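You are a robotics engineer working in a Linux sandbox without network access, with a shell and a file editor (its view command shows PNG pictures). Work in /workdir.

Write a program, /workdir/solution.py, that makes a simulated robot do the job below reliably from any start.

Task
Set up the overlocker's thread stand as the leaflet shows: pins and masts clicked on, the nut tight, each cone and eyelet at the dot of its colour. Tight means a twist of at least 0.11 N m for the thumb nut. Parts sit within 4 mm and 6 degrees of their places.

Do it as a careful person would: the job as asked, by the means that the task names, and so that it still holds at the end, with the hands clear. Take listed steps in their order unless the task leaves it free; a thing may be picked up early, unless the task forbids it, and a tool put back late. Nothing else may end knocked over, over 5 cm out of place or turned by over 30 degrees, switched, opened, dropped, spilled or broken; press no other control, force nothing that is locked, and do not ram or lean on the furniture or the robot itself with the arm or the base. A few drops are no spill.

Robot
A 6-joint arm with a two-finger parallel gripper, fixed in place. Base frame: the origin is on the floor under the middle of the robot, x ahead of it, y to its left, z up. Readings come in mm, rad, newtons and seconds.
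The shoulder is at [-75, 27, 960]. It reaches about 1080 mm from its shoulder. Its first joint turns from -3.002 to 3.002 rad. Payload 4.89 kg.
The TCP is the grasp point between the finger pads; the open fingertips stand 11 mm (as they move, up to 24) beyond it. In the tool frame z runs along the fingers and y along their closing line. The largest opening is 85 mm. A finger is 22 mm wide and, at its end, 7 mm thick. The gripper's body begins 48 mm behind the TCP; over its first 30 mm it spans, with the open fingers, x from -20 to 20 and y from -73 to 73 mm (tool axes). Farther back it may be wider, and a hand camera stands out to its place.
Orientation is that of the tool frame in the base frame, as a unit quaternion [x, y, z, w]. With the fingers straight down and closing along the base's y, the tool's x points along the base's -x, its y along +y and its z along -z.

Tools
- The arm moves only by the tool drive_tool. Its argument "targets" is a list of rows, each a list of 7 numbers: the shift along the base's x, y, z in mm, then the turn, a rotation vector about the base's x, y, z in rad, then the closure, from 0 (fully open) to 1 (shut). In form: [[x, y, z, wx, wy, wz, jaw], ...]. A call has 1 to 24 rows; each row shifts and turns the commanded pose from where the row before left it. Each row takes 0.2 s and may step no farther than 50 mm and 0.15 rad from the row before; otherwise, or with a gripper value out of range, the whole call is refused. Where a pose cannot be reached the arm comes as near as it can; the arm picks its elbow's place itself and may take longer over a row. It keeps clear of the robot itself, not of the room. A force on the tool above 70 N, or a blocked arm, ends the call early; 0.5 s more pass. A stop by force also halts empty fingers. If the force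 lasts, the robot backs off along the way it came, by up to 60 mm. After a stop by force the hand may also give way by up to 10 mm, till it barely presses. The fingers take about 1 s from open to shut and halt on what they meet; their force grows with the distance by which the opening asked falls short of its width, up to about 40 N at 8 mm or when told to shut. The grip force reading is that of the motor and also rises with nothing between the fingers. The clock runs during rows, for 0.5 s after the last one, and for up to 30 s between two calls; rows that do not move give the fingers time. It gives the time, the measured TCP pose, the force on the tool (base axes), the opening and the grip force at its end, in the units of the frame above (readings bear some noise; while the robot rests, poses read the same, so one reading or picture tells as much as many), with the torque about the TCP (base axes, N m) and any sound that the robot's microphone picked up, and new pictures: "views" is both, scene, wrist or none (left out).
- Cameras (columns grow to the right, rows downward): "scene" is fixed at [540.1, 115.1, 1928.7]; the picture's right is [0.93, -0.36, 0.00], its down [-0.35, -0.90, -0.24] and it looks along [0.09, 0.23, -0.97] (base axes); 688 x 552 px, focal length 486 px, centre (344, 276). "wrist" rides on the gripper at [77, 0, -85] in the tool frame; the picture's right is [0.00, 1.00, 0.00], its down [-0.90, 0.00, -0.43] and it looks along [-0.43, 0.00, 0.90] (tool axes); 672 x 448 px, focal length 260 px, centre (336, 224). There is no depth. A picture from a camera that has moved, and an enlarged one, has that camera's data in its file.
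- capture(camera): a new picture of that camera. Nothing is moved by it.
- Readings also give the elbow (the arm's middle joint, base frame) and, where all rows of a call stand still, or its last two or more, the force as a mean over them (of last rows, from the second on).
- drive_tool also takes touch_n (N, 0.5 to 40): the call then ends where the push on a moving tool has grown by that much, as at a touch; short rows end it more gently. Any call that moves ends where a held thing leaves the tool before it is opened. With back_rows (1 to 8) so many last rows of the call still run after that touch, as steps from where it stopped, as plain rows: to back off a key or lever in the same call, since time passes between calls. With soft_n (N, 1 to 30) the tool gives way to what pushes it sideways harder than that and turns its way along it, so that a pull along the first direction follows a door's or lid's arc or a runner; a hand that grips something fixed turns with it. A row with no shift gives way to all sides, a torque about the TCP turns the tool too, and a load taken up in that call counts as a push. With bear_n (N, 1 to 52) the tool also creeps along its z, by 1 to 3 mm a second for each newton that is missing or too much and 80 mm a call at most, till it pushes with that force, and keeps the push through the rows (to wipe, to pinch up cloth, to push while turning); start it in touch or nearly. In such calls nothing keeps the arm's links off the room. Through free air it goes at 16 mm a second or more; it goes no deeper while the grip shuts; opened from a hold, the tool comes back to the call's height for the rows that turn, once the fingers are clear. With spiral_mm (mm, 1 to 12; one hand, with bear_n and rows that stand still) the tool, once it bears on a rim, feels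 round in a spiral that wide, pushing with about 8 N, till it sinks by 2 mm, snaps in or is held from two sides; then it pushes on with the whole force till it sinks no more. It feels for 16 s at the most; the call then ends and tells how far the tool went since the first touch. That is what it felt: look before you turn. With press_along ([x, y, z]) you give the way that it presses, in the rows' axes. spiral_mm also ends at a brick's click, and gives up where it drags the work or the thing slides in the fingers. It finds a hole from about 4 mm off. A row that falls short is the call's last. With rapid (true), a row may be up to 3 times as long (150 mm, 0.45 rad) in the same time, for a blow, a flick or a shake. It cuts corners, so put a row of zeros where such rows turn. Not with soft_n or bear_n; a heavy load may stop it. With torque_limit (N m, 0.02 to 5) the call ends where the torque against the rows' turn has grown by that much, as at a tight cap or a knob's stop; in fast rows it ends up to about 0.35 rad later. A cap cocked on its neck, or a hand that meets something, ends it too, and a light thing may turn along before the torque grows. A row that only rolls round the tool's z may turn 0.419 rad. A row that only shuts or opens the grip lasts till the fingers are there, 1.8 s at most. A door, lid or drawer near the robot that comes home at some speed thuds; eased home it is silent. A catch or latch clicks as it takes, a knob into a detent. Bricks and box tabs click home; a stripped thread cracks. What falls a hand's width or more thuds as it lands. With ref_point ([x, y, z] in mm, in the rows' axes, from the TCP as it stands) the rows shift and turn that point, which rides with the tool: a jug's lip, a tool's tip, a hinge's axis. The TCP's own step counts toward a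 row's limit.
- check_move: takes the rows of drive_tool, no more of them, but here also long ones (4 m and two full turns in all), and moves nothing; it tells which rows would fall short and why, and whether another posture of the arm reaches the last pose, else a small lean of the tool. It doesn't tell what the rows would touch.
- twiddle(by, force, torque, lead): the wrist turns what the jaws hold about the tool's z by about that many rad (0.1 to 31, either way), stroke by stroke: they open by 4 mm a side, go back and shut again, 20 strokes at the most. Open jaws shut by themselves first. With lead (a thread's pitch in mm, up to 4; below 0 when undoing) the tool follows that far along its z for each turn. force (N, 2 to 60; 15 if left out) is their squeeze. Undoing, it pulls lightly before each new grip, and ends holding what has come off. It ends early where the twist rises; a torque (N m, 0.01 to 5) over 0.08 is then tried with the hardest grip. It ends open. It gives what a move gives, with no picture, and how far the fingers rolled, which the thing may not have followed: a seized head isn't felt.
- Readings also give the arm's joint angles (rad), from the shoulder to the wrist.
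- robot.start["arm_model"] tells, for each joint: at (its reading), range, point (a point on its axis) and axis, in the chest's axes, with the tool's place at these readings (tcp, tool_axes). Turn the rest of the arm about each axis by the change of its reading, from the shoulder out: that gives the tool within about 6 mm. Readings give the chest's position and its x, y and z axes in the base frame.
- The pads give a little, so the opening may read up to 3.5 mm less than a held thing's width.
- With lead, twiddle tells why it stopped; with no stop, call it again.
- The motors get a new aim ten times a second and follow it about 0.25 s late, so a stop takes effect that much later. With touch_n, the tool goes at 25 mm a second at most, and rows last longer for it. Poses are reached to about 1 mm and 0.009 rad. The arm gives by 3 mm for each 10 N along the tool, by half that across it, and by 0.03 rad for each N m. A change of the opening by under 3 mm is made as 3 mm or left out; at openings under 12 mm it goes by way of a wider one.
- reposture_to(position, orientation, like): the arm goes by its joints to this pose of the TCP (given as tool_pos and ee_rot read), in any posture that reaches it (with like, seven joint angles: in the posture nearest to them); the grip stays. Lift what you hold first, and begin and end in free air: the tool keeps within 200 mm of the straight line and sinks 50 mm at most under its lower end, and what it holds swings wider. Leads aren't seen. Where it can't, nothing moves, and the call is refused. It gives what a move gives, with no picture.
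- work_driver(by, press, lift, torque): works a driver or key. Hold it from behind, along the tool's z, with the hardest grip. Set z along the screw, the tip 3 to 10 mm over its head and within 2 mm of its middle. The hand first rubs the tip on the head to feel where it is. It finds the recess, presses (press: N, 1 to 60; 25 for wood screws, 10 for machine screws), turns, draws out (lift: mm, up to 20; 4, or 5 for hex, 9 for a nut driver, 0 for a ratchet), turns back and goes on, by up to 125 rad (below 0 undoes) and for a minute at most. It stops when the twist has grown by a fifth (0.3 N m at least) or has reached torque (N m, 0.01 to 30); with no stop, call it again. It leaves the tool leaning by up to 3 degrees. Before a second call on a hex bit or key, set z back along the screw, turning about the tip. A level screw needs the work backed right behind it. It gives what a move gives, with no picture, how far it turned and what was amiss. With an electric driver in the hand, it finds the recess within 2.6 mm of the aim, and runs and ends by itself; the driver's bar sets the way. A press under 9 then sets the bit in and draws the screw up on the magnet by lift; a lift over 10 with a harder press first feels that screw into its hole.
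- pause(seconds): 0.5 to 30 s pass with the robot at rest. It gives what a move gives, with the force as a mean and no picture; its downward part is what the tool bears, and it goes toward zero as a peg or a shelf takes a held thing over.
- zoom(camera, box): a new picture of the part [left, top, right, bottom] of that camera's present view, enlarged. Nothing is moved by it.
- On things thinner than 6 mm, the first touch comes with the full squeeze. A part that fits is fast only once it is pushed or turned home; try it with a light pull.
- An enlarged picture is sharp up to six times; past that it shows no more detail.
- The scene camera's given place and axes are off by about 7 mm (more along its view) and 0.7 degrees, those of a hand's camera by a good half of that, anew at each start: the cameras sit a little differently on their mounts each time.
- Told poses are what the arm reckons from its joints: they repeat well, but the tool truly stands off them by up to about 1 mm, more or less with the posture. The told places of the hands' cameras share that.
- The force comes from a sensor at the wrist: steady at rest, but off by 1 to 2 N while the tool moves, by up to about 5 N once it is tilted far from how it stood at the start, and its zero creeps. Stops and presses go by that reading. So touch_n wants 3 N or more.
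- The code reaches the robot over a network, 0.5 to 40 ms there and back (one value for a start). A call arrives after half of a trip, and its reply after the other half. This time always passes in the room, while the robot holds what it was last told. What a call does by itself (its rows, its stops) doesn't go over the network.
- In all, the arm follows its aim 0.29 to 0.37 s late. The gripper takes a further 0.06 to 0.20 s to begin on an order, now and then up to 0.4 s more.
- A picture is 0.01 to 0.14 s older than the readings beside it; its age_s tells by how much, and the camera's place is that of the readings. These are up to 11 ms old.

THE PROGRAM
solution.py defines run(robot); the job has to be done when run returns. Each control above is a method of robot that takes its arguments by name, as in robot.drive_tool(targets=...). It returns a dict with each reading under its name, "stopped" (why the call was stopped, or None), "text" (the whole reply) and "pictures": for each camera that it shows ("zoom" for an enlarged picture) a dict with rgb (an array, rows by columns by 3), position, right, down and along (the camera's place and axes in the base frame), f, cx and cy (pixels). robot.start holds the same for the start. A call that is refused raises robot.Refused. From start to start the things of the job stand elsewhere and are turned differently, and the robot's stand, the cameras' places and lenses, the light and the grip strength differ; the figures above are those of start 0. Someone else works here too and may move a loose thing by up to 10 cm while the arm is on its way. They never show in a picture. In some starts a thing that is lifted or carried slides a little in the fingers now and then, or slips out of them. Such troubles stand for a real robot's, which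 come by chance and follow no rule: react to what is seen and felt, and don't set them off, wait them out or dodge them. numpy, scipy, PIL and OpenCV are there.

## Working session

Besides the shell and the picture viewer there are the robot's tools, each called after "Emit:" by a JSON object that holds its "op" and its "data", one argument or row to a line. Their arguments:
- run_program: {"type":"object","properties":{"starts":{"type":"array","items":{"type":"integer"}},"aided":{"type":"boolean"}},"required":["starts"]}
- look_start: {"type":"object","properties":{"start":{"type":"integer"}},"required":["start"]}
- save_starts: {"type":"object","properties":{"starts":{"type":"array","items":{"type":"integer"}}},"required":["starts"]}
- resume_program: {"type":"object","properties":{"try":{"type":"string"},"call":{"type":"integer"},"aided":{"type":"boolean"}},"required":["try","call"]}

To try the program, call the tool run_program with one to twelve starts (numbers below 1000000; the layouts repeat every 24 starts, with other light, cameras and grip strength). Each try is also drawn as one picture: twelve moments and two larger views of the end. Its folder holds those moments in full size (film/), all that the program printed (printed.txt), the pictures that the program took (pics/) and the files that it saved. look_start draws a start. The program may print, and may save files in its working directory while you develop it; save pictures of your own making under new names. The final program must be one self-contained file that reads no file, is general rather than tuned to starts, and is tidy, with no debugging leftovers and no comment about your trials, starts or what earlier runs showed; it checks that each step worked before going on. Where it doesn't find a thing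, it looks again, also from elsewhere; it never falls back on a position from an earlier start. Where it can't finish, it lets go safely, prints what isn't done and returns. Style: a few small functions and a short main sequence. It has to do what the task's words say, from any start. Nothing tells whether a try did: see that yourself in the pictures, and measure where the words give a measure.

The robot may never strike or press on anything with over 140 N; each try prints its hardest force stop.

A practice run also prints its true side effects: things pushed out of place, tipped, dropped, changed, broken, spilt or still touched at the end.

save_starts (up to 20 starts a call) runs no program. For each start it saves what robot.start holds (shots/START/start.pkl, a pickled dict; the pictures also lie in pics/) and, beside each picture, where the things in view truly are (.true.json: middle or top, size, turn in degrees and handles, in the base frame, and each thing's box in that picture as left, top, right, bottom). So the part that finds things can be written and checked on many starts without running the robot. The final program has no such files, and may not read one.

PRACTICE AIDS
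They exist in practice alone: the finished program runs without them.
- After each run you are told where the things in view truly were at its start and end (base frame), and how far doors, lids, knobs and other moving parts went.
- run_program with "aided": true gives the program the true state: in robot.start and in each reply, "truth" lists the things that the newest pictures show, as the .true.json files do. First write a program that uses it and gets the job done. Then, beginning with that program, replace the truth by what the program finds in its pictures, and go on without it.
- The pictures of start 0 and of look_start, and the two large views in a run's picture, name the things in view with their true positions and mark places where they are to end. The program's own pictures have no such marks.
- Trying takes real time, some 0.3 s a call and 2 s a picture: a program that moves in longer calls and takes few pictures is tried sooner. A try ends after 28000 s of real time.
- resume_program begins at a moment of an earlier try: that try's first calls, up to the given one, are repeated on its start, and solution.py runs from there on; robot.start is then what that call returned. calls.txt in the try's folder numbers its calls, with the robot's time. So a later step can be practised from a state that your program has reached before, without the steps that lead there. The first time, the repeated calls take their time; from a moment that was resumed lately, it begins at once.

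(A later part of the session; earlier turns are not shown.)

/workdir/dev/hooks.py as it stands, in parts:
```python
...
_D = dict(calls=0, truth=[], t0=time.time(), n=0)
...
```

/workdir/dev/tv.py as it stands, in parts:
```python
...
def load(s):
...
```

```bash
cd /workdir; cat src/f_job.py
```

```text
# ---------------------------------------------------------------- the job

THREAD, PITCH = 6.0, 1.0          # the length and pitch of the thread that the nut runs down
NUT_PRESS, NUT_TWIST = 16.0, 0.19  # N and N m; tight is 0.11 N m and over
OVERRUN = 4.0                      # how far past its seat a part is sent, so as to feel it
MOST_MOVES, MOST_SETBACKS = 16, 6  # for one seat; setbacks in a row
MOST_SEATINGS = 26                 # for the sixteen parts, some of which may have to go on again
STROKE = 2.75                      # the wrist's roll to either side


def dots_in(view, base):
    """The middles of the base's dots that a view shows whole: in the base's frame, and in pixels."""
    pose = locate(view, BASE, base, base, [12, 12, 10, 0, 0, 0.03])[0]
    found = []
    for mark in BASE.marks:
        _, normals, _, weights = matches = edge_matches(view, Part("dot", [], [mark]), pose, 3)
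        if len(normals) > 15 and norm(normals.mean(0)) < 0.25:
            shift = np.linalg.lstsq(np.c_[normals * weights[:, None], weights], misfit(view, pose, matches))[0][:2]
            middle = mark.corners.mean(0)
            found.append(np.r_[middle, view.project(apply(pose, middle))[0] - shift])
    return np.reshape(found, (-1, 5))


def fit_camera(views, base):
    """The hand camera's error on its mount and the base's pose, from views of the base's dots."""
    def unpack(values):
        return twist(values[:6]), frame(values[6:9]) @ base @ turn(UP, values[9])

    def errors(values):
        mount, pose = unpack(values)
        return np.concatenate([replace(view, pose=view.pose @ mount).project(apply(pose, seen[:, :3])) - seen[:, 3:]
                               for view, seen in zip(views, dots)])

    def residuals(values):
        return np.r_[errors(values).ravel(), values[:6] / [30, 30, 30, 0.06, 0.06, 0.06]]

    dots = [dots_in(view, base) for view in views]
    values = least_squares(residuals, np.zeros(10), x_scale="jac").x
    values = least_squares(residuals, values, loss="cauchy", f_scale=0.3, x_scale="jac").x
    print("   camera", values[:3], values[3:6] / DEG, "base", unpack(values)[1][:3, 3], np.sort(norm(errors(values)))[::-3])  #DEV
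    if (norm(errors(values)) < 0.6).sum() < 15:
        raise Setback("the views of the base do not agree")
    return unpack(values)


class Job:
    """The steps of the work, each with the check that it worked."""

    def __init__(self, robot):
        self.arm = Arm(robot)
        self.room = Room(View.of(robot.start, "scene"))
        self.has_bearings = False
        self.held = None        # the thing in the hand
        self.hold = None        # its pose in the tool frame
        self.held_width = 0.0
        self.tries_to_slide = 8

    # ------------------------------------------------------------ getting about

    @property
    def bulk(self):
        """The hand's opening and its load."""
        return (self.arm.width, (self.held.part, self.hold)) if self.held else (self.arm.opening, None)

    def travel_to_joints(self, joints, then=(), margin=0.0):
        """Goes to a posture, and then on along a given path; the less room there is, the slower."""
        arm, obstacles = self.arm, Obstacles(self.room, self.held)
        obstacles.level += margin
        opening, load = self.bulk
        path = np.array([*obstacles.route(arm.joints, joints, opening, load), *then])
        gaps = minimum_filter1d([obstacles.clearance(stop, opening, load=load) for stop in path], 9)
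        arm.follow(path, np.clip(2 * gaps, 10, 32 if load else 48))

    def travel(self, tool):
        joints = joints_for(tool)
        if np.isinf(posture_cost(joints)):
            raise Setback("a place is out of reach")
        self.travel_to_joints(joints)

    def park(self):
        """Folds the arm away, to one side of the table."""
        swivel = min(self.room.heading + 0.9, JOINT_HIGH[0])
        self.travel_to_joints(np.array([swivel, -0.08, 2.03, 1.95, np.pi / 2, 0]))

    def overviews(self):
        """Views from the hand as it swings high over the table, looking first to the left and then to the right."""
        room, views = self.room, []
        for side, swing in product((1, -1), (0.5, 0.05, -0.35)):
            over = frame([580, 0, room.level + 400 - SHOULDER[2]]) @ turn(UP, side * np.pi / 2) @ turn(EY, np.pi)
            joints = joints_for(frame(SHOULDER) @ turn(UP, room.heading + side * swing) @ over)
            self.travel_to_joints(np.clip(joints, JOINT_LOW, JOINT_HIGH))
            views.append(self.arm.hand_view()[0])
        return views

    def look_at(self, target):
        """Takes the hand's camera to a view of a point and returns that view."""
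        poses = viewpoints(target, (0, 20, -20, 40, -40), (210, 260, 330))
        joints, obstacles = joints_for(poses), Obstacles(self.room)
        costs = posture_cost(joints) + abs(joints - self.arm.joints) @ [0, 0, 0, 3, 3, 3]
        costs += norm((poses @ CAMERA)[:, :3, 3] - target) / 6
        _, k = cheapest(costs, lambda k: 0 if obstacles.clearance(joints[k], FULL_OPENING) > ROOMY - 1 else np.inf)
        if k is None:
            raise Setback("a place cannot be looked at")
        self.travel_to_joints(joints[k])
        return self.arm.hand_view()[0]

    def look_round(self, target, count):
        """Views of a point from as many sides as can be, keeping well above things that are not known."""
        poses = viewpoints(target, (0, 22, -22, 40, -40), (280, 330, 400))
        joints, obstacles = joints_for(poses), Obstacles(self.room)
        costs = posture_cost(joints) + 30 * (norm((poses @ CAMERA)[:, :3, 3] - target) > 350)
        fit = [k for k in np.argsort(costs)[:np.isfinite(costs).sum()]
               if poses[k, 2, 3] > self.room.level + 185 and obstacles.clearance(joints[k], FULL_OPENING) > ROOMY - 1]
        if len(fit) < count:
            raise Setback("a place cannot be looked at")
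        fit, chosen, views = fit[:max(24, (costs[fit] < 19).sum())], fit[:1], []
        traits = np.c_[unit((poses @ CAMERA)[:, :3, 3] - target), joints[:, 5] / 8]
        while len(chosen) < count:
            chosen.append(max(fit, key=lambda k: norm(traits[chosen] - traits[k]).min()))
        for k in chosen[:1] + sorted(chosen[1:], key=lambda k: joints[k, 5]):
            self.travel_to_joints(joints[k], margin=120)
            views.append(self.arm.hand_view()[0])
        return views

    # ------------------------------------------------------------ finding things

    def get_bearings(self):
        """Finds the base, sets the cameras right on it and measures the table's height; then finds the parts."""
        room, arm = self.room, self.arm
        arm.mount = np.eye(4)
        self.park()
        overviews = self.overviews()
        room.note_wood(overviews)
        grounds = [room.ground(view) for view in overviews]
        room.base.pose = room.base_in(grounds)
        room.map_table(grounds)
        if room.base.pose is None:
            raise Setback("the base is not in sight")
        grounds.clear()
        views = self.look_round(apply(room.base.pose, np.array([0, DOT_Y / 2, PLATE]))[0], 6)
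        room.track_base(room.ground(views[0]))
        arm.mount, room.base.pose = fit_camera(views, room.base.pose)
        room.level = room.base.pose[2, 3]
        views = self.set_scene_right() + [replace(view, pose=view.pose @ arm.mount) for view in overviews]
        LOOKED(self, views, room.centre, None)  #DEV
        grounds = [room.ground(view) for view in views]
        room.recognise(grounds)
        room.bare[:] = 0
        room.map_table(grounds)
        self.has_bearings = True

    def set_scene_right(self):
        """Sets the fixed camera right on the base, if it looks down steeply enough; returns its view, if so."""
        room = self.room
        room.scene_fix = None
        if View.of(self.arm.robot.start, "scene").pose[2, 2] > -0.8:
            return []
        self.park()
        view = self.arm.scene_view(np.eye(4), sharp=True)
        room.note_wood([view])
        seen = room.base_in([room.ground(view)])
        if seen is None or norm(between(seen, room.base.pose)) > 70:
            return []
        room.scene_fix = room.base.pose @ inv(seen)
        return [replace(view, pose=room.scene_fix @ view.pose)]

    def survey(self, by_hand=False):
        """Looks over the whole table, with the fixed camera or with the hand's."""
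        room = self.room
        if by_hand or room.scene_fix is None:
            views = self.overviews()
        else:
            self.park()
            views = [self.arm.scene_view(room.scene_fix, sharp=True)]
        grounds = [room.ground(view) for view in views]
        room.recognise(grounds)
        room.map_table(grounds)

    def confirm(self, thing):
        """Sees, from just over a thing, that neither it nor any other has been moved, and refines its pose."""
        room, lost, views = self.room, self.room.lost, [self.arm.hand_view()[0]]
        pose, score = self.sight(views[0], thing)
        if score < 0.3:
            raise Setback(f"the {thing.part.name} is not where it should be")
        pose = pose if score > BEYOND_DOUBT else thing.pose
        if room.scene_fix is not None and thing.setbacks < 3:
            views.insert(0, self.arm.scene_view(room.scene_fix, sharp=False))
        for view in views:
            room.track(room.ground(view))
            thing.pose = pose
        if room.lost != lost:
            raise Setback("something has been moved")

    def scrutinise(self, target, doubtful=None):
        """Looks from several sides at a point: for lost things, a doubtful one, and parts that left their seats."""
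        room, views = self.room, self.look_round(target, 5)
        LOOKED(self, views, target, doubtful)  #DEV
        if doubtful:
            doubtful.lose()
        grounds = [room.ground(view) for view in views]
        for ground in grounds:
            room.track(ground)
        room.seek(grounds, target)
        for thing in reversed(room.things):
            if thing.seat and room.is_topmost(thing):
                scores = [self.measure(view, thing, [5, 5, 0, 0, 0, 0])[1] for view in views
                          if self.unhidden(view, thing).shows(view.project(thing.points)).mean() > 0.7]
                print(f"      on seat {thing.part.name} {np.array(scores)}")  #DEV
                if len(scores) > 1 and np.mean(scores) < 0.35:
                    thing.lose()

    def search(self, part):
        """Looks for the lost things: from high up, where they were last, and then all over the table."""
        room = self.room
        self.survey(by_hand=True)
        places = [thing.trace for thing in room.lost if thing.trace is not None] + [room.base.middle]
        places += sorted(room.spots, key=lambda spot: norm(spot - places[0]))
        while room.lost and places:
            with suppress(Setback):
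                self.scrutinise(places[0])
            places = [place for place in places if norm(place - places[0]) > (280 if place[2] == room.level else 100)]
        for thing in room.lost:
            thing.elusive = True
        if not any(thing.part is part for thing in room.loose) and any(thing.part is part for thing in room.lost):
            raise Setback(f"no {part.name} is to be seen")

    def unhidden(self, view, thing):
        """A view without what stands in front of a thing."""
        depth = view.local(thing.middle)[2] + 10
        others = [other for other in self.room.known if other not in (thing, self.room.base)
                  and (thing.part is BASE or view.local(other.middle)[2] < depth)]
        return view.without([shape for other in others for shape in other.shapes])

    def measure(self, view, thing, spread):
        """Fits a thing's outline to a view; returns pose and score."""
        return locate(self.unhidden(view, thing), thing.part, thing.pose, frame(thing.middle), spread)

    def examine(self, thing):
        """Measures a loose thing from near by, and its neighbours with it; from several sides if one will not do."""
        room, in_doubt = self.room, self.room.is_astray(thing) or thing.setbacks > 2
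        for _ in range(3):
            if in_doubt:
                self.scrutinise(thing.middle, thing)
            if thing.pose is None:
                raise Setback(f"the {thing.part.name} is not where it was")
            if thing.seat or room.is_astray(thing):
                return
            expected, in_doubt = thing.middle, False
            view = self.look_at(expected)
            room.recognise([room.ground(view)])
            if thing.pose is not None and norm(thing.middle - expected) < 40:
                turns = thing.part.sides or not thing.upright
                pose, score = self.measure(view, thing, [4, 4, 0, 0, 0, 0.1 * bool(turns)])
                print(f"   examine {thing.part.name} {score:.2f} {thing.middle} moved {thing.middle - expected} {TRUTH(thing)}")  #DEV
                in_doubt = score < 0.5
                if not in_doubt:
                    thing.pose = pose
                    if thing.part is NUT:
                        thing.pose = right_way_round(view, thing)
                    return
        raise Setback(f"the {thing.part.name} cannot be made out")

    def sight(self, view, thing):
        """Like measure, but the score is nil unless the thing is where it was thought to be."""
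        pose, score = self.measure(view, thing, [6, 6, 0, 0, 0, 0])
        print(f"   confirm {thing.part.name} {score:.2f} {between(thing.pose, pose)[:2]} {TRUTH(thing)}")  #DEV
        return pose, score * (norm(between(thing.pose, pose)) < 4)

    def measure_base(self, view):
        pose, score = self.measure(view, self.room.base, [5, 5, 0, 0, 0, 0.03])
        print(f"   base {score:.2f} {between(self.room.base.pose, pose)[[0, 1, 5]] * [1, 1, 1 / DEG]}")  #DEV
        if score < 0.55:
            raise Setback("the base is not where it was")
        self.room.move_base(pose)

    def measure_hold(self, view, tool, pressed):
        """Sees how far the upright thing in the hand has slid between the fingers, unless they hide it.

        Its own weight only draws it down; once pressed on something, it may have slid sideways too.
        """
        part, expected = self.held.part, tool @ self.hold
        pose, score = locate(view, part, expected, tool if pressed else np.eye(4), [6 * pressed, 0, 14, 0, 0, 0])
        print(f"   hold {score:.2f} slide {pose[2, 3] - expected[2, 3]:.1f} {len(outline(view, part, expected)[0])} {(pose - expected)[:2, 3]}")  #DEV
        if score > 0.4:
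            self.hold = inv(tool) @ pose
        elif len(outline(view, part, expected)[0]) > LEAST_OUTLINE + 3:
            raise Setback(f"the {part.name} does not sit in the hand as it should")
        self.held.pose = tool @ self.hold

    # ------------------------------------------------------------ handling things

    def take(self, thing, move):
< truncated lines 293-344 >
...elf.held
        tool = goal @ inv(self.hold)
        self.travel(raised(tool, 25))
        if not arm.move(raised(tool, -30), touch_n=3):
            raise Setback(f"the {thing.part.name} did not come down on the table")
        print(f"   down {between(tool, arm.pose)[:3]}")  #DEV
        self.check_hold()
        self.let_go()
        error = (thing.pose - goal)[:3, 3]
        thing.pose = frame(error * [1, 1, 0]) @ goal
        if error[2] > 8:
            thing.lose()

    def approach(self, seat, hover):
        """Carries the part to a tool pose over its seat; returns the path that leads back out from there, if any."""
        if not seat.covered:
            return self.travel(hover)
        passages = list(Obstacles(self.room, self.held).passages(hover, entries_to(self.room, seat), *self.bulk))
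        if not passages:
            raise Setback("the arm finds no clear way in")
        _, leg = max(passages, key=lambda passage: min(passage[0], 12))
        self.travel_to_joints(leg[0], then=leg)
        return leg[::-1]

    def back_out(self, path):
        if path is not None:
            self.arm.move(skeleton(path[0])[-1])
            self.arm.follow(path, np.full(len(path), 30))

    def put_on(self, seat, goal):
        """Brings the part in the hand home on its seat and lets go of it."""
        arm, room, thing, part = self.arm, self.room, self.held, seat.part
        offset = inv(room.seat_pose(seat)) @ goal
        drop = part.depth - offset[2, 3]
        way_out = self.approach(seat, raised(goal, drop + HOVER) @ inv(self.hold))
        for attempt in range(3):
            self.check_hold()
            view, tool = arm.hand_view()
            self.measure_hold(view, tool, pressed=attempt > 0)
            self.measure_base(view)
            home = room.seat_pose(seat) @ offset @ inv(self.hold)
            arm.settle(raised(home, drop + 6))
            short = THREAD if part is NUT else OVERRUN if offset[2, 3] > 1 else 0
            if self.push_home(part, raised(home, short), attempt):
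                thing.fast = part is not NUT or self.tighten(home)
                self.let_go(way_out)
                thing.seat, thing.pose = seat, room.seat_pose(seat)
                return self.check_seated(thing)
            self.check_hold()
            arm.move(raised(home, drop + HOVER))
        self.back_out(way_out)
        raise Setback(f"the {part.name} did not go home")

    def push_home(self, part, home, attempt):
        """Lowers the part and pushes it; tells if it is home. Later attempts push harder and feel for the hole."""
        def is_home():
            return "snap" in arm.sounds if part.clicks else arm.pose[2, 3] < home[2, 3] + 2.5

        arm = self.arm
        arm.sounds = ""
        for _ in range(3):
            arm.move(raised(home, -OVERRUN), touch_n=4)
            touch = arm.pose[2, 3]
            print(f"   touch {between(home, arm.pose)[:3]} {arm.reading['ft_force']} {arm.reading['ft_torque']}")  #DEV
            if self.still_holds() and (part.clicks or not is_home()):
                on_rim = attempt and touch > home[2, 3] + part.depth / 4
                arm.press(part.push * (1 + attempt / 4), **{"spiral_mm": 4} if on_rim else {})
                print(f"   pressed {between(home, arm.pose)[:3]} {arm.reading['ft_force']} {arm.sounds}")  #DEV
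            if is_home() or arm.pose[2, 3] > touch - 3 or not self.still_holds():
                break
        return self.still_holds() and is_home()

    def tighten(self, home):
        """Screws the nut down, stroke by stroke, until it is tight."""
        arm = self.arm
        left = 2 * np.pi * THREAD / PITCH
        for _ in range(14):
            start = arm.joints[5]
            if self.stroke(left - 2 * np.pi * 2 / PITCH):
                return left < np.pi * THREAD / PITCH
            left -= arm.joints[5] - start
            arm.grip(self.held_width + RELEASE)
            height = home[2, 3] + 4 + max(left, 0) * PITCH / (2 * np.pi)
            arm.move(frame([*home[:2, 3], height], arm.pose[:3, :3]))
            arm.drive(rolls(-STROKE - arm.joints[5], 0.4) + STILL)
            arm.settle(frame([*home[:2, 3], height], arm.pose[:3, :3]))
            arm.grip(0)
            if not self.still_holds():
                break
        return False

    def stroke(self, free):
        """Turns the nut, fast for the first free rad, pressing so that the masts stay clicked; tells if it is tight."""
        arm = self.arm
        slack, start, twist_felt = arm.reading, arm.joints[5], 0.0
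        arm.drive(STILL * 3, bear_n=NUT_PRESS)
        for _ in range(30):
            arm.drive(rolls(0.06, 0.03), bear_n=NUT_PRESS)
            twist_felt = arm.reading["ft_torque"][2] - slack["ft_torque"][2]
            ahead = STROKE - arm.joints[5]
            print(f"      roll {arm.joints[5]:.2f} z {arm.pose[2, 3]} twist {twist_felt:.2f} {arm.reading['ft_force']} {arm.width} {arm.sounds}")  #DEV
            if twist_felt > NUT_TWIST or ahead < 0.15:
                break
            if twist_felt < 0.06:
                rate = 0.35 if start + free > STROKE else 0.12
                arm.drive(rolls(ahead - 0.1, rate), bear_n=NUT_PRESS, torque_limit=0.07)
        arm.ease(slack)
        return twist_felt > NUT_TWIST

    def check_seated(self, thing):
        """Sees that a part has stayed on its seat; if not, it counts as lost."""
        view = self.look_at(thing.middle)
        self.measure_base(view)
        if self.sight(view, thing)[1] < 0.5:
            self.scrutinise(thing.middle)
        if not thing.seat:
            raise Setback(f"the {thing.part.name} did not stay on its seat")
        self.room.recognise([self.room.ground(view)])

    # ------------------------------------------------------------ the leaflet's steps

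    def advance(self, seat):
        """Makes one move toward filling a seat: puts its part on or in a better place, or clears the way."""
        def effort(thing):
            if room.is_astray(thing):
                return 400 * thing.setbacks - 1000
            move = plan(room, thing, seat)
            return 300 * thing.setbacks + (move.cost if move else 1000)

        room = self.room
        if self.arm.unclicked:
            return self.press_stacks()
        if any(not thing.elusive for thing in room.lost) or all(thing.part is not seat.part for thing in room.loose):
            return self.search(seat.part)
        if self.tries_to_slide and seat.part in (PIN, HOLDER, MAST) and overreach(room.base.pose) > 0:
            return self.draw_near()
        things = [thing for thing in room.loose if thing.part is seat.part or room.is_astray(thing)]
        thing = min(things, key=effort) if len(things) > 1 else things[0]
        thing.setbacks += 1
        self.examine(thing)
        if thing.seat or not (thing.part is seat.part or room.is_astray(thing)):
            return
        move = plan(room, thing, seat)
        if not move:
            return self.make_room(thing)
        print(f"   plan {thing.part.name} cost {move.cost:.0f} w {move.width} askew {move.askew} up {move.goal[2, 2]:.0f} seat {bool(move.seat)} lean {np.degrees(np.arccos(-move.pick[2, 2] * .99999)):.0f}->{np.degrees(np.arccos(-(move.goal @ move.grasp)[2, 2] * .99999)):.0f} q {joints_for(move.pick)} -> {joints_for(move.goal @ move.grasp)}")  #DEV
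        self.take(thing, move)
        if move.seat:
            self.put_on(move.seat, move.goal)
        else:
            self.set_down(move.goal)
        thing.setbacks, thing.elusive = 0, False

    def draw_near(self):
        """Slides the base a little toward the robot, so that the hand will reach all of the stand."""
        arm, room = self.arm, self.room
        self.tries_to_slide -= 1
        view = self.look_at(room.post[:3, 3])
        room.recognise([room.ground(view)])
        self.measure_base(view)
        tool, shift = plan_slide(room)
        gaps = {thing: room.off_plate(thing.points - shift).min() for thing in room.loose}
        if tool is None or min(gaps.values()) < TIGHT:
            return self.clear_away(sorted(gaps, key=gaps.get)[:3])
        arm.grip(POST_WIDTH + STRADDLE)
        self.travel(raised(tool, 35))
        self.confirm(room.base)
        self.close_on(tool, POST_WIDTH, "post of the base")
        hold = inv(arm.pose) @ room.base.pose
        arm.move(frame(shift) @ arm.pose, touch_n=28)
        print(f"   slide {shift} {arm.stopped} {arm.reading['ft_force']} {arm.reading['ft_torque']}")  #DEV
        room.move_base(frame(((arm.pose @ hold - room.base.pose)[:3, 3]) * [1, 1, 0]) @ room.base.pose)
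        arm.grip(POST_WIDTH + RELEASE)
        self.lift(40)
        arm.grip(FULL_OPENING)
        view = self.look_at(room.base.middle)
        room.track_base(room.ground(view))
        self.measure_base(view)
        print(f"   overreach {overreach(room.base.pose):.0f}")  #DEV

    def clear_away(self, things):
        """Moves the first of some things that can be taken to a free spot; tells if one was."""
        for thing in things:
            self.examine(thing)
            move = plan_move(self.room, thing, free_spots(self.room, thing, thing.tilt))
            if move:
                self.take(thing, move)
                self.set_down(move.goal)
                return True
        return False

    def make_room(self, thing):
        """Moves the nearest neighbour away from a thing that cannot be taken, or else drags the thing itself."""
        room, near = self.room, cKDTree(thing.points)
        gaps = {other: near.query(other.points)[0].min() for other in room.loose if other is not thing}
        reach = 15 if room.is_astray(thing) else 90
        if self.clear_away(sorted((other for other in gaps if gaps[other] < reach), key=gaps.get)):
            return
        tool, shift = plan_drag(room, thing)
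        print(f"   drag {thing.part.name} at {tool[:3, 3]} along {tool[:3, 2]} by {shift}")  #DEV
        self.touch(tool)
        self.arm.drive([np.r_[shift / 10, 0, 0, 0]] * 10, bear_n=4, press_along=[0, 0, -1])
        print(f"   dragged {self.arm.pose[:3, 3]} {self.arm.reading['ft_force']} {self.arm.stopped}")  #DEV
        thing.pose = frame(shift) @ thing.pose
        self.lift(50)
        self.arm.grip(FULL_OPENING)
        self.scrutinise(thing.middle, thing)

    def touch(self, tool):
        """Brings the shut fingertips down on something that they should meet at a tool pose."""
        self.arm.grip(0)
        self.travel(raised(tool, 25))
        if not self.arm.move(raised(tool, -10), touch_n=3):
            raise Setback("the fingertips met nothing")

    def press_stacks(self):
        """Presses on the top of each pin and of the mast, so that what has popped off clicks on again."""
        room, arm = self.room, self.arm
        tops = {thing.seat.place[:2]: thing for thing in room.things if thing.seat and thing.part is not HOLDER}
        for thing in sorted(tops.values(), key=lambda thing: -thing.middle[2]):
            with suppress(Setback):
                if not thing.seat.covered:
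                    self.touch(plan_touch(room, thing, apply(thing.pose, 2 * thing.part.middle), [(0 * UP, 0)])[0])
                    arm.press(MAST.push)
                    self.lift()
        arm.unclicked = False
        arm.grip(FULL_OPENING)
        self.scrutinise(room.base.middle)

    def put_aside(self):
        """Sets the thing in the hand down on a free spot, in any way that it will rest."""
        arm, room, thing = self.arm, self.room, self.held
        self.lift()
        thing.pose = arm.pose @ self.hold
        obstacles = Obstacles(room, without=thing)
        for tilt in thing.part.rests:
            _, goal = best_goal(obstacles, thing.part, inv(self.hold), arm.width, free_spots(room, thing, tilt))
            if goal is not None:
                return self.set_down(goal)
        raise Setback(f"there is no place for the {thing.part.name}")

    def free_hand(self):
        """Gets the hand empty and up from the table."""
        arm = self.arm
        if self.still_holds():
            with suppress(Setback):
                return self.put_aside()
        if self.still_holds():
            arm.move(raised(arm.pose, self.room.level + 15 - arm.pose[2, 3]), touch_n=3)
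            self.let_go()
        elif self.held:
            self.held.pose = arm.pose @ self.hold
            self.held.lose()
            self.held = None
        arm.grip(max(arm.width + RELEASE, arm.opening))
        self.lift(60)

    def recover(self, setbacks):
        """Frees the hand and takes stock, with a close look at the stand if the trouble was there or has come back."""
        place = self.arm.pose[:3, 3]
        self.free_hand()
        if self.has_bearings:
            if setbacks > 1 or self.room.off_plate(place) < 80:
                with suppress(Setback):
                    self.scrutinise(self.room.base.middle)
            self.survey()

    def persist(self, action, is_done):
        """Repeats an action until its aim is reached, starting afresh after each setback; tells if it was."""
        setbacks = 0
        for _ in range(MOST_MOVES):
            if is_done() or setbacks == MOST_SETBACKS:
                break
            try:
                if setbacks:
                    self.recover(setbacks)
                    if is_done():
                        break
                CHECKPOINT(self)  #DEV
                action()
                setbacks = 0
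            except (*TROUBLES, self.arm.robot.Refused) as setback:
                print(f"Setback: {setback}.")
                SETBACK(self)  #DEV
                self.room.mishaps.append(self.arm.pose)
                setbacks += 1
        self.room.mishaps.clear()
        return is_done()

    def fill(self, seat):
        """Works on a seat for as long as it is the next one; tells if the work may go on."""
        return self.persist(partial(self.advance, seat),
                            lambda: self.room.open_seats[:1] != [seat] and not self.arm.unclicked)

    def withdraw(self):
        """Takes the arm, with its hand empty, away from the stand."""
        for _ in range(3):
            with suppress(*TROUBLES, self.arm.robot.Refused):
                if self.held:
                    self.free_hand()
                return self.park()
            self.lift(60)

    def report(self):
        undone = [f"{thing.part.name} not on" for thing in self.room.things if not thing.seat]
        undone += [f"{thing.part.name} not tight" for thing in self.room.things if thing.seat and not thing.fast]
        print(f"Not done: {', '.join(undone)}." if undone else "The thread stand is set up.")


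def run(robot):
    job = Job(robot)
    if RESTORE(job) or job.persist(job.get_bearings, lambda: job.has_bearings):
        for _ in range(MOST_SEATINGS):
            if not job.room.open_seats or not job.fill(job.room.open_seats[0]):
                break
    job.withdraw()
    job.report()
```

View /workdir/runs/046_start29044/film.png

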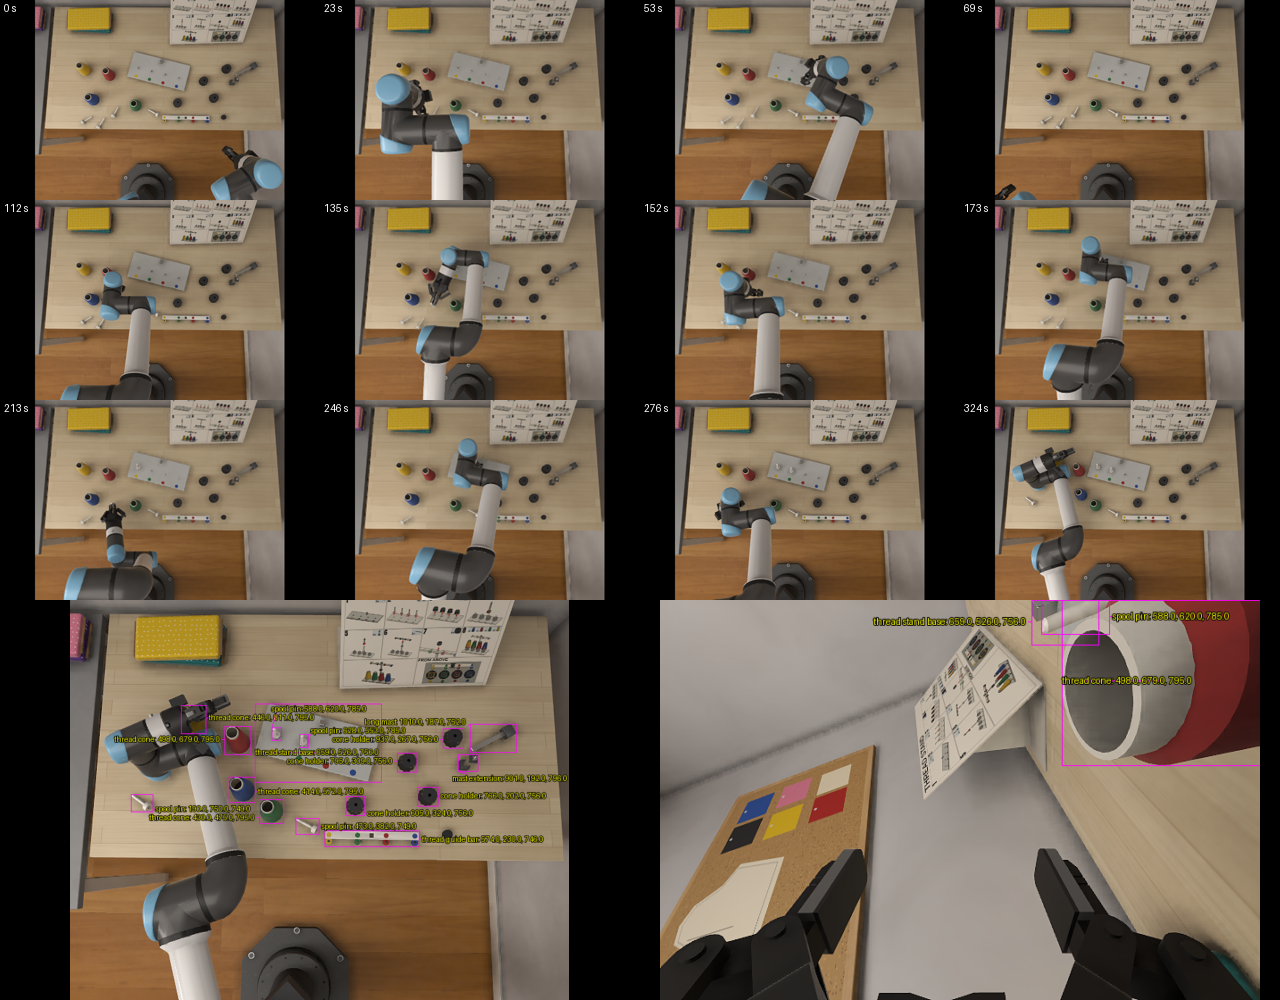

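```bash
cd /workdir; ls runs/046_start29044/pics | tail -30; sed -n 1,200p src/a_core.py; cat dev/hooks.py
```

```text
069_wrist.json
069_wrist.png
070_scene.json
070_scene.png
076_wrist.json
076_wrist.png
086_wrist.json
086_wrist.png
089_wrist.json
089_wrist.png
092_wrist.json
092_wrist.png
093_scene.json
093_scene.png
106_wrist.json
106_wrist.png
109_wrist.json
109_wrist.png
110_scene.json
110_scene.png
116_wrist.json
116_wrist.png
127_wrist.json
127_wrist.png
129_wrist.json
129_wrist.png
133_wrist.json
133_wrist.png
134_scene.json
134_scene.png
"""Assembles the overlocker's thread stand in the order of its leaflet.

Lengths are in mm and angles in rad; poses are 4 x 4 matrices in the robot's base frame.
"""
from contextlib import suppress
from dataclasses import dataclass, field, replace
from functools import cache, cached_property, partial
from heapq import heappop, heappush
from itertools import pairwise, product

import cv2
import numpy as np
from scipy.ndimage import minimum_filter1d
from scipy.optimize import least_squares
from scipy.spatial import cKDTree
from scipy.spatial.transform import Rotation

# ---------------------------------------------------------------- geometry

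EX, EY, UP = np.eye(3)
DEG = np.pi / 180


class Setback(Exception):
    """A step did not work out and has to be taken up again."""


TROUBLES = (Setback, cv2.error, ValueError, IndexError)   # the latter come of pictures that give a fit nothing to go on


def dot(a, b):
    return np.einsum("...k,...k", a, b)


def cross(a, b):
    return a[..., [1, 2, 0]] * b[..., [2, 0, 1]] - a[..., [2, 0, 1]] * b[..., [1, 2, 0]]


def norm(v):
    return np.sqrt(dot(v, v))


def unit(v):
    return v / np.maximum(norm(v), 1e-9)[..., None]


def frame(position, axes=np.eye(3)):
    position = np.asarray(position, float)
    pose = np.zeros(np.broadcast_shapes(position.shape[:-1], axes.shape[:-2]) + (4, 4))
    pose[..., :3, :3], pose[..., :3, 3], pose[..., 3, 3] = axes, position, 1
    return pose


def turn(axis, angle=1.0):
    return frame([0, 0, 0], Rotation.from_rotvec(np.multiply.outer(angle, axis)).as_matrix())


def twist(step):
    """The pose for a shift and a rotation vector, given as six numbers."""
    step = np.asarray(step, float)
    return frame(step[..., :3], Rotation.from_rotvec(step[..., 3:]).as_matrix())


def apply(pose, points):
    return np.atleast_2d(points) @ np.swapaxes(pose[..., :3, :3], -1, -2) + pose[..., None, :3, 3]


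def between(start, goal):
    """The shift and rotation vector, in base axes, that take one pose to another."""
    spin = Rotation.from_matrix(goal[:3, :3] @ start[:3, :3].T).as_rotvec()
    return np.r_[goal[:3, 3] - start[:3, 3], spin]


def raised(pose, height):
    return frame(np.multiply.outer(height, UP)) @ pose


def segment_distance(points, a, b):
    along = np.clip(dot(points - a, b - a) / dot(b - a, b - a), 0, 1)
    return norm(points - a - along[..., None] * (b - a))


inv = np.linalg.inv

# ---------------------------------------------------------------- the robot

SHOULDER = np.array([60.0, 0.0, 960.0])
UPPER_ARM, FOREARM, SIDESTEP, WRIST, HAND = 425.0, 392.0, 134.0, 100.0, 242.1
JOINT_LOW = np.array([-1.9, -0.1, 0.15, 0.4, 0.3, -2.95])
JOINT_HIGH = np.array([1.75, 1.9, 2.7, 4.5, 2.84, 2.95])
CAMERA = frame([77, 0, -85]) @ turn(EY, -25.45 * DEG) @ turn(UP, 90 * DEG)
FULL_OPENING = 85.0
EASY_REACH, FARTHEST = 630.0, 1070.0   # from the shoulder, for a thing on the table
NUT_REACH, CONE_REACH = 860.0, 995.0   # likewise, for the post and for the place from which an outer cone comes in


def skeleton(joints):
    """The elbow, the three wrist joints and the tool's pose at these joint angles."""
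    swivel, shoulder, elbow, pitch, lean, roll = np.moveaxis(joints, -1, 0)[..., None]
    out = np.cos(swivel) * EX + np.sin(swivel) * EY
    left = cross(UP, out)
    bend = SHOULDER + UPPER_ARM * (np.sin(shoulder) * out + np.cos(shoulder) * UP)
    first = bend + FOREARM * (np.sin(shoulder + elbow) * out + np.cos(shoulder + elbow) * UP)
    link = np.cos(pitch - shoulder - elbow) * out + np.sin(pitch - shoulder - elbow) * UP
    z = np.sin(lean) * cross(left, link) + np.cos(lean) * left
    x = -np.cos(roll) * link - np.sin(roll) * cross(z, link)
    second = first + SIDESTEP * left
    third = second + WRIST * link
    return bend, first, second, third, frame(third + HAND * z, np.stack([x, cross(z, x), z], -1))


def joints_for(pose):
    """Joint angles, elbow up, for tool poses; out of reach, the elbow comes out straight."""
    x, z = pose[..., :3, 0], pose[..., :3, 2]
    wrist = pose[..., :3, 3] - HAND * z - SHOULDER
    swivel = np.arctan2(wrist[..., 1], wrist[..., 0])
    swivel = swivel - np.arcsin(np.minimum(SIDESTEP / norm(wrist[..., :2]), 1))
    out = np.stack([np.cos(swivel), np.sin(swivel), 0 * swivel], -1)
    left = cross(UP, out)
    link = unit(cross(z, left))
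    ahead, above = dot(wrist - WRIST * link, out), dot(wrist - WRIST * link, UP)
    stretch = (ahead ** 2 + above ** 2 - UPPER_ARM ** 2 - FOREARM ** 2) / (2 * UPPER_ARM * FOREARM)
    elbow = np.arccos(np.clip(stretch, -1, 1))
    shoulder = np.arctan2(ahead, above)
    shoulder = shoulder - np.arctan2(FOREARM * np.sin(elbow), UPPER_ARM + FOREARM * np.cos(elbow))
    pitch = shoulder + elbow + np.arctan2(link[..., 2], dot(link, out))
    lean = np.arccos(np.clip(dot(z, left), -1, 1))
    roll = np.arctan2(-dot(x, cross(z, link)), -dot(x, link))
    return np.stack([swivel, shoulder, elbow, pitch, lean, roll], -1)


def fingertip(opening):
    """How far the fingertips stand beyond the TCP; their linkage swings them forward as they shut."""
    return np.sqrt(57.15 ** 2 - (opening / 2 - 5.2) ** 2) - 32.8


@cache
def hand_boxes(opening):
    """Lower and upper corners, in the tool frame, of the fingers, the palm and what is fixed to it."""
    y, z = opening / 2, fingertip(opening)
    finger = np.array([[[-11, y, z - 38], [11, y + 7, z]],
                       [[-8, y + 7, z - 40], [8, y + 14, z - 6]],
                       [[-19, y, -50], [19, y + 30, z - 39]],
                       [[-15, 30, -92], [15, 63 + y / 4, -36]]])
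    rest = np.array([[[-20, -44, -96], [20, 44, -47]],
                     [[35, -13, -122], [95, 13, -80]],
                     [[-54, -20, -117], [-31, 20, -79]]])
    return np.concatenate([finger, np.sort(finger * [1, -1, 1], axis=1), rest])


def box_corners(boxes):
    return boxes[:, list(product((0, 1), repeat=3)), [0, 1, 2]]


# ---------------------------------------------------------------- the parts


@dataclass
class Solid:
    """A convex piece of a part: a lower and an upper outline; a flat mark where the two coincide."""
    colour: str
    rims: np.ndarray

    @property
    def corners(self):
        return self.rims.reshape(-1, 3)

    def surface(self, spacing=7.0):
        """Points spread over the sides and the top."""
        loop = np.concatenate([self.rims, self.rims[:, :1]], 1)
        run = np.r_[0, np.cumsum(norm(np.diff(loop[0], axis=0)))]
        stops = np.linspace(0, run[-1], int(run[-1] / spacing) + 5)
        low, high = (np.stack([np.interp(stops, run, c) for c in rim.T], 1) for rim in loop)
        middle = self.rims[1].mean(0)
        sides = np.linspace(low, high, int(norm(high - low).max() / spacing) + 2)
        top = np.linspace(high, 0 * high + middle, int(norm(high - middle).max() / (2 * spacing)) + 2)
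        return np.concatenate([sides, top]).reshape(-1, 3)


def round_solid(colour, z0, z1, r0, r1=None, x=0.0, y=0.0):
    a = np.linspace(0, 2 * np.pi, 48, endpoint=False)
    return Solid(colour, np.array([np.c_[x + r * np.cos(a), y + r * np.sin(a), 0 * a + z]
                                   for r, z in ((r0, z0), (r1 or r0, z1))]))


def box_solid(colour, z0, z1, length, width=None, y=0.0, bevel=0.6):
    a, b = length / 2, (width or length) / 2
    half = np.array([[a, b - bevel], [a - bevel, b], [bevel - a, b], [-a, b - bevel]])
    outline = np.r_[half, -half] + [0, y]
    return Solid(colour, np.array([np.c_[outline, np.full(8, z)] for z in (z0, z1)]))


@dataclass(eq=False)
class Part:
    """A kind of part. Its origin is the middle of its foot and its z runs up its axis."""
    name: str
    solids: list
    marks: list = field(default_factory=list)
    sides: int = 0            # ways round in which it fits; 0 for any
    rests: tuple = (0,)       # tilts of its axis, in degrees, at which it stays on the table


# ---- development hooks
import pickle, base64, time, traceback, zlib
np.set_printoptions(precision=2, suppress=True, linewidth=220)
_D = dict(calls=0, truth=[], t0=time.time(), n=0)
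_PARTS = {p.name: p for p in [BASE, PIN, HOLDER, MAST, EXTENSION, BAR, NUT, *CONES.values()]}
_SEATS = [s for step in LEAFLET for s in step]
def TRUTH(thing):
    if not _D['truth']: return ''
    t = min(_D['truth'], key=lambda t: norm(np.array(t['centre']) - thing.middle))
    return f"| true {t['name']} {np.array(t['centre']) - thing.middle} yaw {t['yaw']} tilt {t.get('tilt')} z {t.get('foot_top_z')}"
def CHECKPOINT(job):
    r = job.room
    st = dict(room={k: v for k, v in vars(r).items() if k not in ('things', 'base')}, base=r.base.pose, mount=job.arm.mount, opening=job.arm.opening,
              things=[(t.part.name, t.pose, _SEATS.index(t.seat) if t.seat else None) for t in r.things], reading={k: v for k, v in job.arm.reading.items() if k != 'pictures'})
    pickle.dump(st, open(f"state{_D['calls']}.pkl", 'wb'))
    print(f"@call {_D['calls']} clock {job.arm.reading['clock']} real {time.time() - _D['t0']:.0f} cpu {time.process_time():.0f}")
    if STOP_AFTER is not None:
        _D['n'] += 1
        if _D['n'] > STOP_AFTER: raise SystemExit
def RESTORE(job):
    if not STATE: return False
    st = pickle.loads(zlib.decompress(base64.b64decode(STATE))); r = job.room
    vars(r).update(st['room']); r.base.pose = st['base']; job.arm.mount = st['mount']; job.arm.opening = st['opening']; job.arm.reading = st['reading']
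    for t, (n, p, s) in zip(r.things, st['things']): t.pose, t.seat = p, None if s is None else _SEATS[s]
    _D['calls'] = CALL0
    return True
class _Spy:
    def __init__(s, robot):
        s.robot, s.Refused, s.start = robot, robot.Refused, robot.start
        if STATE: s.start = dict(s.start, pictures=dict(scene=dict(rgb=np.full((40, 40, 3), 99, np.uint8), position=[0, 0, 2000], right=[1, 0, 0], down=[0, -1, 0], along=[0, 0, -1], f=1, cx=1, cy=1)))
    def __getattr__(s, name):
        def call(**kw):
            r = getattr(s.robot, name)(**kw); _D['calls'] += 1; _D['last'] = r.get('text')
            if r.get('pictures') and 'truth' in r: _D['truth'] = r['truth']
            if r.get('stopped') and 'touch_n' not in kw and 'bear_n' not in kw or r.get('heard') not in (None, 'snap'): print('   !', _D['calls'], name, r['stopped'], r.get('heard'))
            return r
        return call
_run = run
def run(robot):
    try: _run(_Spy(robot))
    except SystemExit: pass
    except Exception: print(traceback.format_exc()[-700:], _D.get('last'))
    print(f"end calls {_D['calls']} real {time.time() - _D['t0']:.0f} cpu {time.process_time():.0f} mem {__import__('resource').getrusage(0).ru_maxrss // 1000}")
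_locate = locate
def locate(view, part, pose, pivot, spread, *a, **k):
    out = _locate(view, part, pose, pivot, spread, *a, **k)
    with open('fits.pkl', 'ab') as f:
        pickle.dump(dict(call=_D['calls'], cam=view.pose, hidden=zlib.compress(view.hidden.tobytes(), 1), part=part.name, pose=pose, pivot=pivot, spread=spread, out=out, truth=_D['truth']), f)
    return out
_restore = RESTORE
def RESTORE(job):
    ok = _restore(job)
    if ok: job.room.move_base(job.room.base.pose)
    return ok
def SETBACK(job):
    _D['s'] = _D.get('s', 0) + 1
    print('   last:', str(_D.get('last'))[:300].replace('\n', ' | '))
    if _D['s'] > MAX_SETBACKS: raise SystemExit
_restore2 = RESTORE
def RESTORE(job):
    ok = _restore2(job); job.has_bearings = ok
    return ok
def _room_state(r):
    return dict(room={k: v for k, v in vars(r).items() if k not in ('things', 'base')}, base=r.base.pose, things=[(t.part.name, t.pose, _SEATS.index(t.seat) if t.seat else None) for t in r.things])
def LOOKED(job, views, target, doubtful):
    print(f"   look round {target} call {_D['calls']}")
    pickle.dump(dict(_room_state(job.room), views=[(np.uint8(np.clip(v.rgb, 0, 255)), v.hidden, v.pose, v.f, v.centre, v.camera) for v in views], target=target, doubtful=doubtful and job.room.things.index(doubtful), truth=_D['truth']), open(f"look{_D['calls']}.pkl", 'wb'))
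```

```bash
cd /workdir; sed -n 290,347p src/f_job.py; cat build.py; cat > dev/logall.py <<'EOF'
_Spy0 = _Spy
class _Spy(_Spy0):
    def __getattr__(s, name):
        inner = _Spy0.__getattr__(s, name)
        def call(**kw):
            r = inner(**kw)
            if name == 'drive_tool':
                with open('log.pkl', 'ab') as f: pickle.dump((_D['calls'], kw, {k: v for k, v in r.items() if k != 'pictures'}), f)
                if _D['calls'] > LOG_FROM: print(f"  #{_D['calls']} rows {len(kw['targets'])} {[k for k in kw if k != 'targets']} q {np.delete(r['joint angles'], 2)} p {np.array(r['tool_pos'])} F {np.array(r['ft_force'])} {r['stopped']} {traceback.extract_stack()[-5].name}>{traceback.extract_stack()[-4].name}")
            return r
        return call
LOG_FROM = 104
EOF
python3 build.py dev sb 0 extra dev/logall.py; python3 -c "
import json,glob
for f in sorted(glob.glob('runs/046_start29044/pics/1[23]*.json')): print(f, json.load(open(f)))"
```

```text
    # ------------------------------------------------------------ handling things

    def take(self, thing, move):
        """Grips a thing and lifts it off the table."""
        arm = self.arm
        arm.grip(move.width + move.askew + STRADDLE)
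        self.travel(raised(move.pick, rise_over(move.pick, arm.opening, thing.points)))
        planned = thing.pose
        self.confirm(thing)
        pick = thing.pose @ inv(planned) @ move.pick
        self.close_on(pick, move.width, thing.part.name, move.askew)
        slip = between(pick, arm.pose)
        print(f"   grip {arm.width} slip {slip[:3]} {slip[3:] / DEG} force {arm.reading['ft_force']}")  #DEV
        slip = np.r_[slip[:3] @ pick[:3, :3], slip[3:] @ pick[:3, :3]] * [1, 0, 1, 0, 1, 0]
        self.held, self.hold, self.held_width = thing, inv(move.grasp @ twist(slip)), arm.width
        if self.lift():
            raise Setback(f"the {thing.part.name} did not come up")
        self.check_hold()

    def close_on(self, tool, width, name, askew=0.0):
        """Comes down to a tool pose and shuts the fingers on what should be between them there."""
        arm = self.arm
        if arm.move(tool, touch_n=6) and arm.pose[2, 3] > tool[2, 3] + 2.5:
            raise Setback(f"the fingers met something on the way to the {name}")
        arm.grip(0)
        if not -4.5 < arm.width - width < 4.5 + askew:
            raise Setback(f"the fingers did not get the {name}")

    def lift(self, height=30):
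        """Raises the hand by a height and on until it has room, but not into anything; returns why it was stopped."""
        leg, gaps = Obstacles(self.room, self.held).ray(self.arm.joints, UP, *self.bulk)
        tools = skeleton(leg)[-1]
        merit = np.minimum(gaps, 8) + np.minimum(tools[:, 2, 3] - tools[0, 2, 3] - height, 0)
        return self.arm.move(tools[merit.argmax()], touch_n=6)

    def still_holds(self):
        return self.held is not None and self.arm.width > self.held_width - 4

    def check_hold(self):
        if not self.still_holds():
            raise Setback(f"the {self.held.part.name} slipped out of the fingers")

    def let_go(self, way_out=None):
        """Opens the fingers and takes them up and away from the thing."""
        arm, thing = self.arm, self.held
        thing.pose, self.held = arm.pose @ self.hold, None
        arm.grip(arm.width + RELEASE)
        arm.move(raised(arm.pose, rise_over(arm.pose, arm.opening, thing.points)), touch_n=8)
        self.back_out(way_out)
        if Obstacles(self.room).clearance(arm.joints, FULL_OPENING) > 8:
            arm.grip(FULL_OPENING)

    def set_down(self, goal):
        """Puts the thing in the hand on the table."""
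        arm, thing = self.arm, self.held
        tool = goal @ inv(self.hold)
        self.travel(raised(tool, 25))
        if not arm.move(raised(tool, -30), touch_n=3):
"""build.py final | dev [stop N] [resume TRY CALL] [extra FILE]"""
import sys, glob, base64, zlib, re
a = sys.argv[1:]
s = ''.join(open(f).read() for f in sorted(glob.glob('/workdir/src/*.py')))
if a[0] == 'final':
    s = ''.join(l for l in s.splitlines(True) if '#DEV' not in l).replace('RESTORE(job) or ', '')
else:
    stop = a[a.index('stop') + 1] if 'stop' in a else None
    state, c0 = '', 0
    if 'resume' in a:
        t, c0 = a[a.index('resume') + 1:][:2]
        state = base64.b64encode(zlib.compress(open(f'/workdir/runs/{t}/state{c0}.pkl', 'rb').read())).decode()
    s += f"\nMAX_SETBACKS = {a[a.index(chr(115)+chr(98)) + 1] if chr(115)+chr(98) in a else 3}"
    s += f'\nSTOP_AFTER = {stop}\nCALL0 = {c0}\nSTATE = "{state}"\n' + open('/workdir/dev/hooks.py').read()
    if 'extra' in a: s += open(a[a.index('extra') + 1]).read()
open('/workdir/solution.py', 'w').write(s)
compile(s, 'solution.py', 'exec'); print(len(s.splitlines()), 'lines')
2295 lines
runs/046_start29044/pics/127_wrist.json {'position': [599.1, 527.0, 991.9], 'right': [-0.6459, 0.7634, 0.0052], 'down': [0.6907, 0.5815, 0.4299], 'along': [0.3251, 0.2813, -0.9029], 'f': 259.7, 'cx': 336.0, 'cy': 224.0, 'age_s': 0.019}
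runs/046_start29044/pics/129_wrist.json {'position': [177.7, 568.4, 955.3], 'right': [-0.9842, 0.1768, -0.0022], 'down': [0.1586, 0.8884, 0.4307], 'along': [0.0781, 0.4235, -0.9025], 'f': 259.7, 'cx': 336.0, 'cy': 224.0, 'age_s': 0.043}
runs/046_start29044/pics/133_wrist.json {'position': [301.1, 587.5, 844.7], 'right': [-0.1525, -0.9883, -0.0004], 'down': [-0.5818, 0.0894, 0.8085], 'along': [-0.7989, 0.1235, -0.5886], 'f': 259.7, 'cx': 336.0, 'cy': 224.0, 'age_s': 0.039}
runs/046_start29044/pics/134_scene.json {'position': [425.3, 285.0, 1925.2], 'right': [0.7155, -0.6986, 0.0], 'down': [-0.6918, -0.7086, -0.1393], 'along': [0.0973, 0.0996, -0.9903], 'f': 597.2, 'cx': 344.0, 'cy': 276.0, 'age_s': 0.041}
```

Emit:
{"op": "run_program", "data": {
  "starts": [29044]
}}

```text
start 29044: the program ran to its end; ended at 758 s after 343 calls; force stops 0; side effects: none; picture: runs/047_start29044/film.png
truly, at the start (base frame, mm): thread stand base middle [659.0, 526.0, 756.0], turned -59.0 degrees; cone holder middle [766.0, 202.0, 756.0], turned 2.0 degrees; thread cone middle [366.0, 818.0, 795.0], turned 148.0 degrees; cone holder middle [937.0, 267.0, 756.0], turned 119.0 degrees; thread cone middle [430.0, 475.0, 795.0], turned 146.0 degrees; cone holder middle [605.0, 324.0, 756.0], turned -167.0 degrees; thread cone middle [443.0, 700.0, 795.0], turned 135.0 degrees; cone holder middle [795.0, 309.0, 756.0], turned 176.0 degrees; thread cone middle [286.0, 661.0, 795.0], turned -40.0 degrees; thread guide bar middle [574.0, 230.0, 746.0], turned -46.0 degrees; long mast middle [1010.0, 187.0, 752.0], turned 162.0 degrees; mast extension middle [901.0, 192.0, 796.0], turned -51.0 degrees; spool pin middle [186.0, 607.0, 748.0], turned -71.0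 degrees; spool pin middle [228.0, 537.0, 748.0], turned -46.0 degrees; spool pin middle [327.0, 528.0, 748.0], turned -42.0 degrees; spool pin middle [473.0, 382.0, 749.0], turned 106.0 degrees
truly, at the end (base frame, mm): thread stand base middle [659.0, 526.0, 756.0], turned -59.0 degrees; cone holder middle [668.0, 485.0, 780.0], turned -12.0 degrees; thread cone middle [366.0, 818.0, 795.0], turned 148.0 degrees; cone holder middle [707.0, 418.0, 780.0], turned 165.0 degrees; thread cone middle [430.0, 475.0, 795.0], turned 146.0 degrees; cone holder middle [627.0, 553.0, 780.0], turned -106.0 degrees; thread cone middle [451.0, 696.0, 795.0], turned 135.0 degrees; cone holder middle [588.0, 620.0, 780.0], turned -138.0 degrees; thread cone middle [286.0, 661.0, 795.0], turned -40.0 degrees; thread guide bar middle [554.0, 307.0, 746.0], turned -46.0 degrees; long mast middle [703.0, 552.0, 815.0], turned -149.0 degrees; mast extension middle [703.0, 552.0, 911.0], turned -59.0 degrees; thumb nut middle [728.0, 92.0, 748.0], turned 43.0 degrees
on>grip
   grip 21.6 slip [-0.42  0.04 -0.35] [0.11 0.04 0.1 ] force [-0.6, 0.1, 0.5]
  #327 rows 1 ['touch_n'] q [ 0.07  1.04  0.71  1.75  1.57 -0.61] p [900.2 191.7 863.8] F [ 0.   0.7 -0.5] None lift>move
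   route 16 nodes of 1260 least 16 lows [ 29  47  33  50  68  85 103 152]
  #328 rows 20 [] q [0.55 0.94 0.59 1.53 1.57 0.01] p [700.4 551.6 986.2] F [-0.6  0.6 -0.6] None follow>move
   hold 0.80 slide -1.0 119 [0. 0.]
   base 0.98 [ 0.2  -0.04 -0.21]
  #330 rows 2 [] q [0.55 0.94 0.61 1.55 1.57 0.01] p [701.2 551.  978.8] F [-0.2  0.8  0.1] None settle>move
  #331 rows 1 ['touch_n'] q [0.55 0.94 0.63 1.57 1.57 0.01] p [701.3 551.3 969.6] F [-0.5  0.9  1.5] stopped in row 1: the force on the tool changed by as much as was asked; the commanded pose now lies on the row's line, as far along as the tool got push_home>move
   touch [ 0.11 -0.06 19.72] [-0.5, 0.9, 1.5] [0.03, 0.01, 0.0]
  #332 rows 6 ['bear_n', 'press_along'] q [0.55 0.94 0.69 1.64 1.57 0.01] p [702.  551.4 948.9] F [-0.4 -0.1 20.7] None push_home>press
      bear [702.0, 551.4, 948.9] [-0.4, -0.1, 20.7] [-0.09, 0.07, 0.0] None
  #333 rows 2 [] q [0.55 0.94 0.69 1.64 1.57 0.01] p [702.1 551.1 949. ] F [0.8 1.2 8.7] None press>ease
   pressed [ 0.91 -0.26 -0.88] [0.8, 1.2, 8.7] snap
  #334 rows 3 [] q [0.55 0.94 0.69 1.64 1.57 0.01] p [702.  551.1 949. ] F [0.3 0.7 0.2] None let_go>grip
  #335 rows 2 ['touch_n'] q [0.55 0.94 0.55 1.49 1.57 0.01] p [701.  551.6 998.6] F [ 0.   0.5 -0.2] None let_go>move
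  #336 rows 3 [] q [0.55 0.94 0.55 1.49 1.57 0.01] p [701.  551.6 998.5] F [ 0.   0.3 -0.1] None let_go>grip
  #337 rows 16 [] q [0.5  0.93 0.49 1.42 1.57 1.55] p [ 721.8  516.1 1033.9] F [-0.2  1.1 -0.3] None follow>move
   base 0.98 [-0.4  -0.02  0.02]
   confirm mast extension 0.82 [0.32 0.02] 
@call 338 clock 750.1 real 1000 cpu 191
  #339 rows 10 [] q [0.12 0.35 1.92 2.26 1.57 1.51] p [586.4 196.6 867.2] F [0.  0.5 0.3] None follow>move
   examine guide bar 0.97 [577.61 234.86 746.19] moved [-1.5  0.   0. ] 
   plan guide bar cost 35 w 22 askew 0.0 up 1 seat True lean 0->0 q [0.19 0.54 1.96 2.51 1.57 0.97] -> [0.55 0.94 0.63 1.57 1.57 1.58]
  #341 rows 3 [] q [0.12 0.35 1.92 2.26 1.57 1.51] p [585.5 196.8 867.6] F [0.1 0.8 0.4] None take>grip
  #342 rows 7 [] q [0.18 0.5  1.96 2.46 1.57 0.98] p [578.2 234.  788.3] F [0.2 0.1 0.2] None follow>move
   confirm guide bar 0.07 [1.05 2.8 ] 
Setback: the guide bar is not where it should be.
   last: taken
end calls 343 real 1010 cpu 191 mem 516
```

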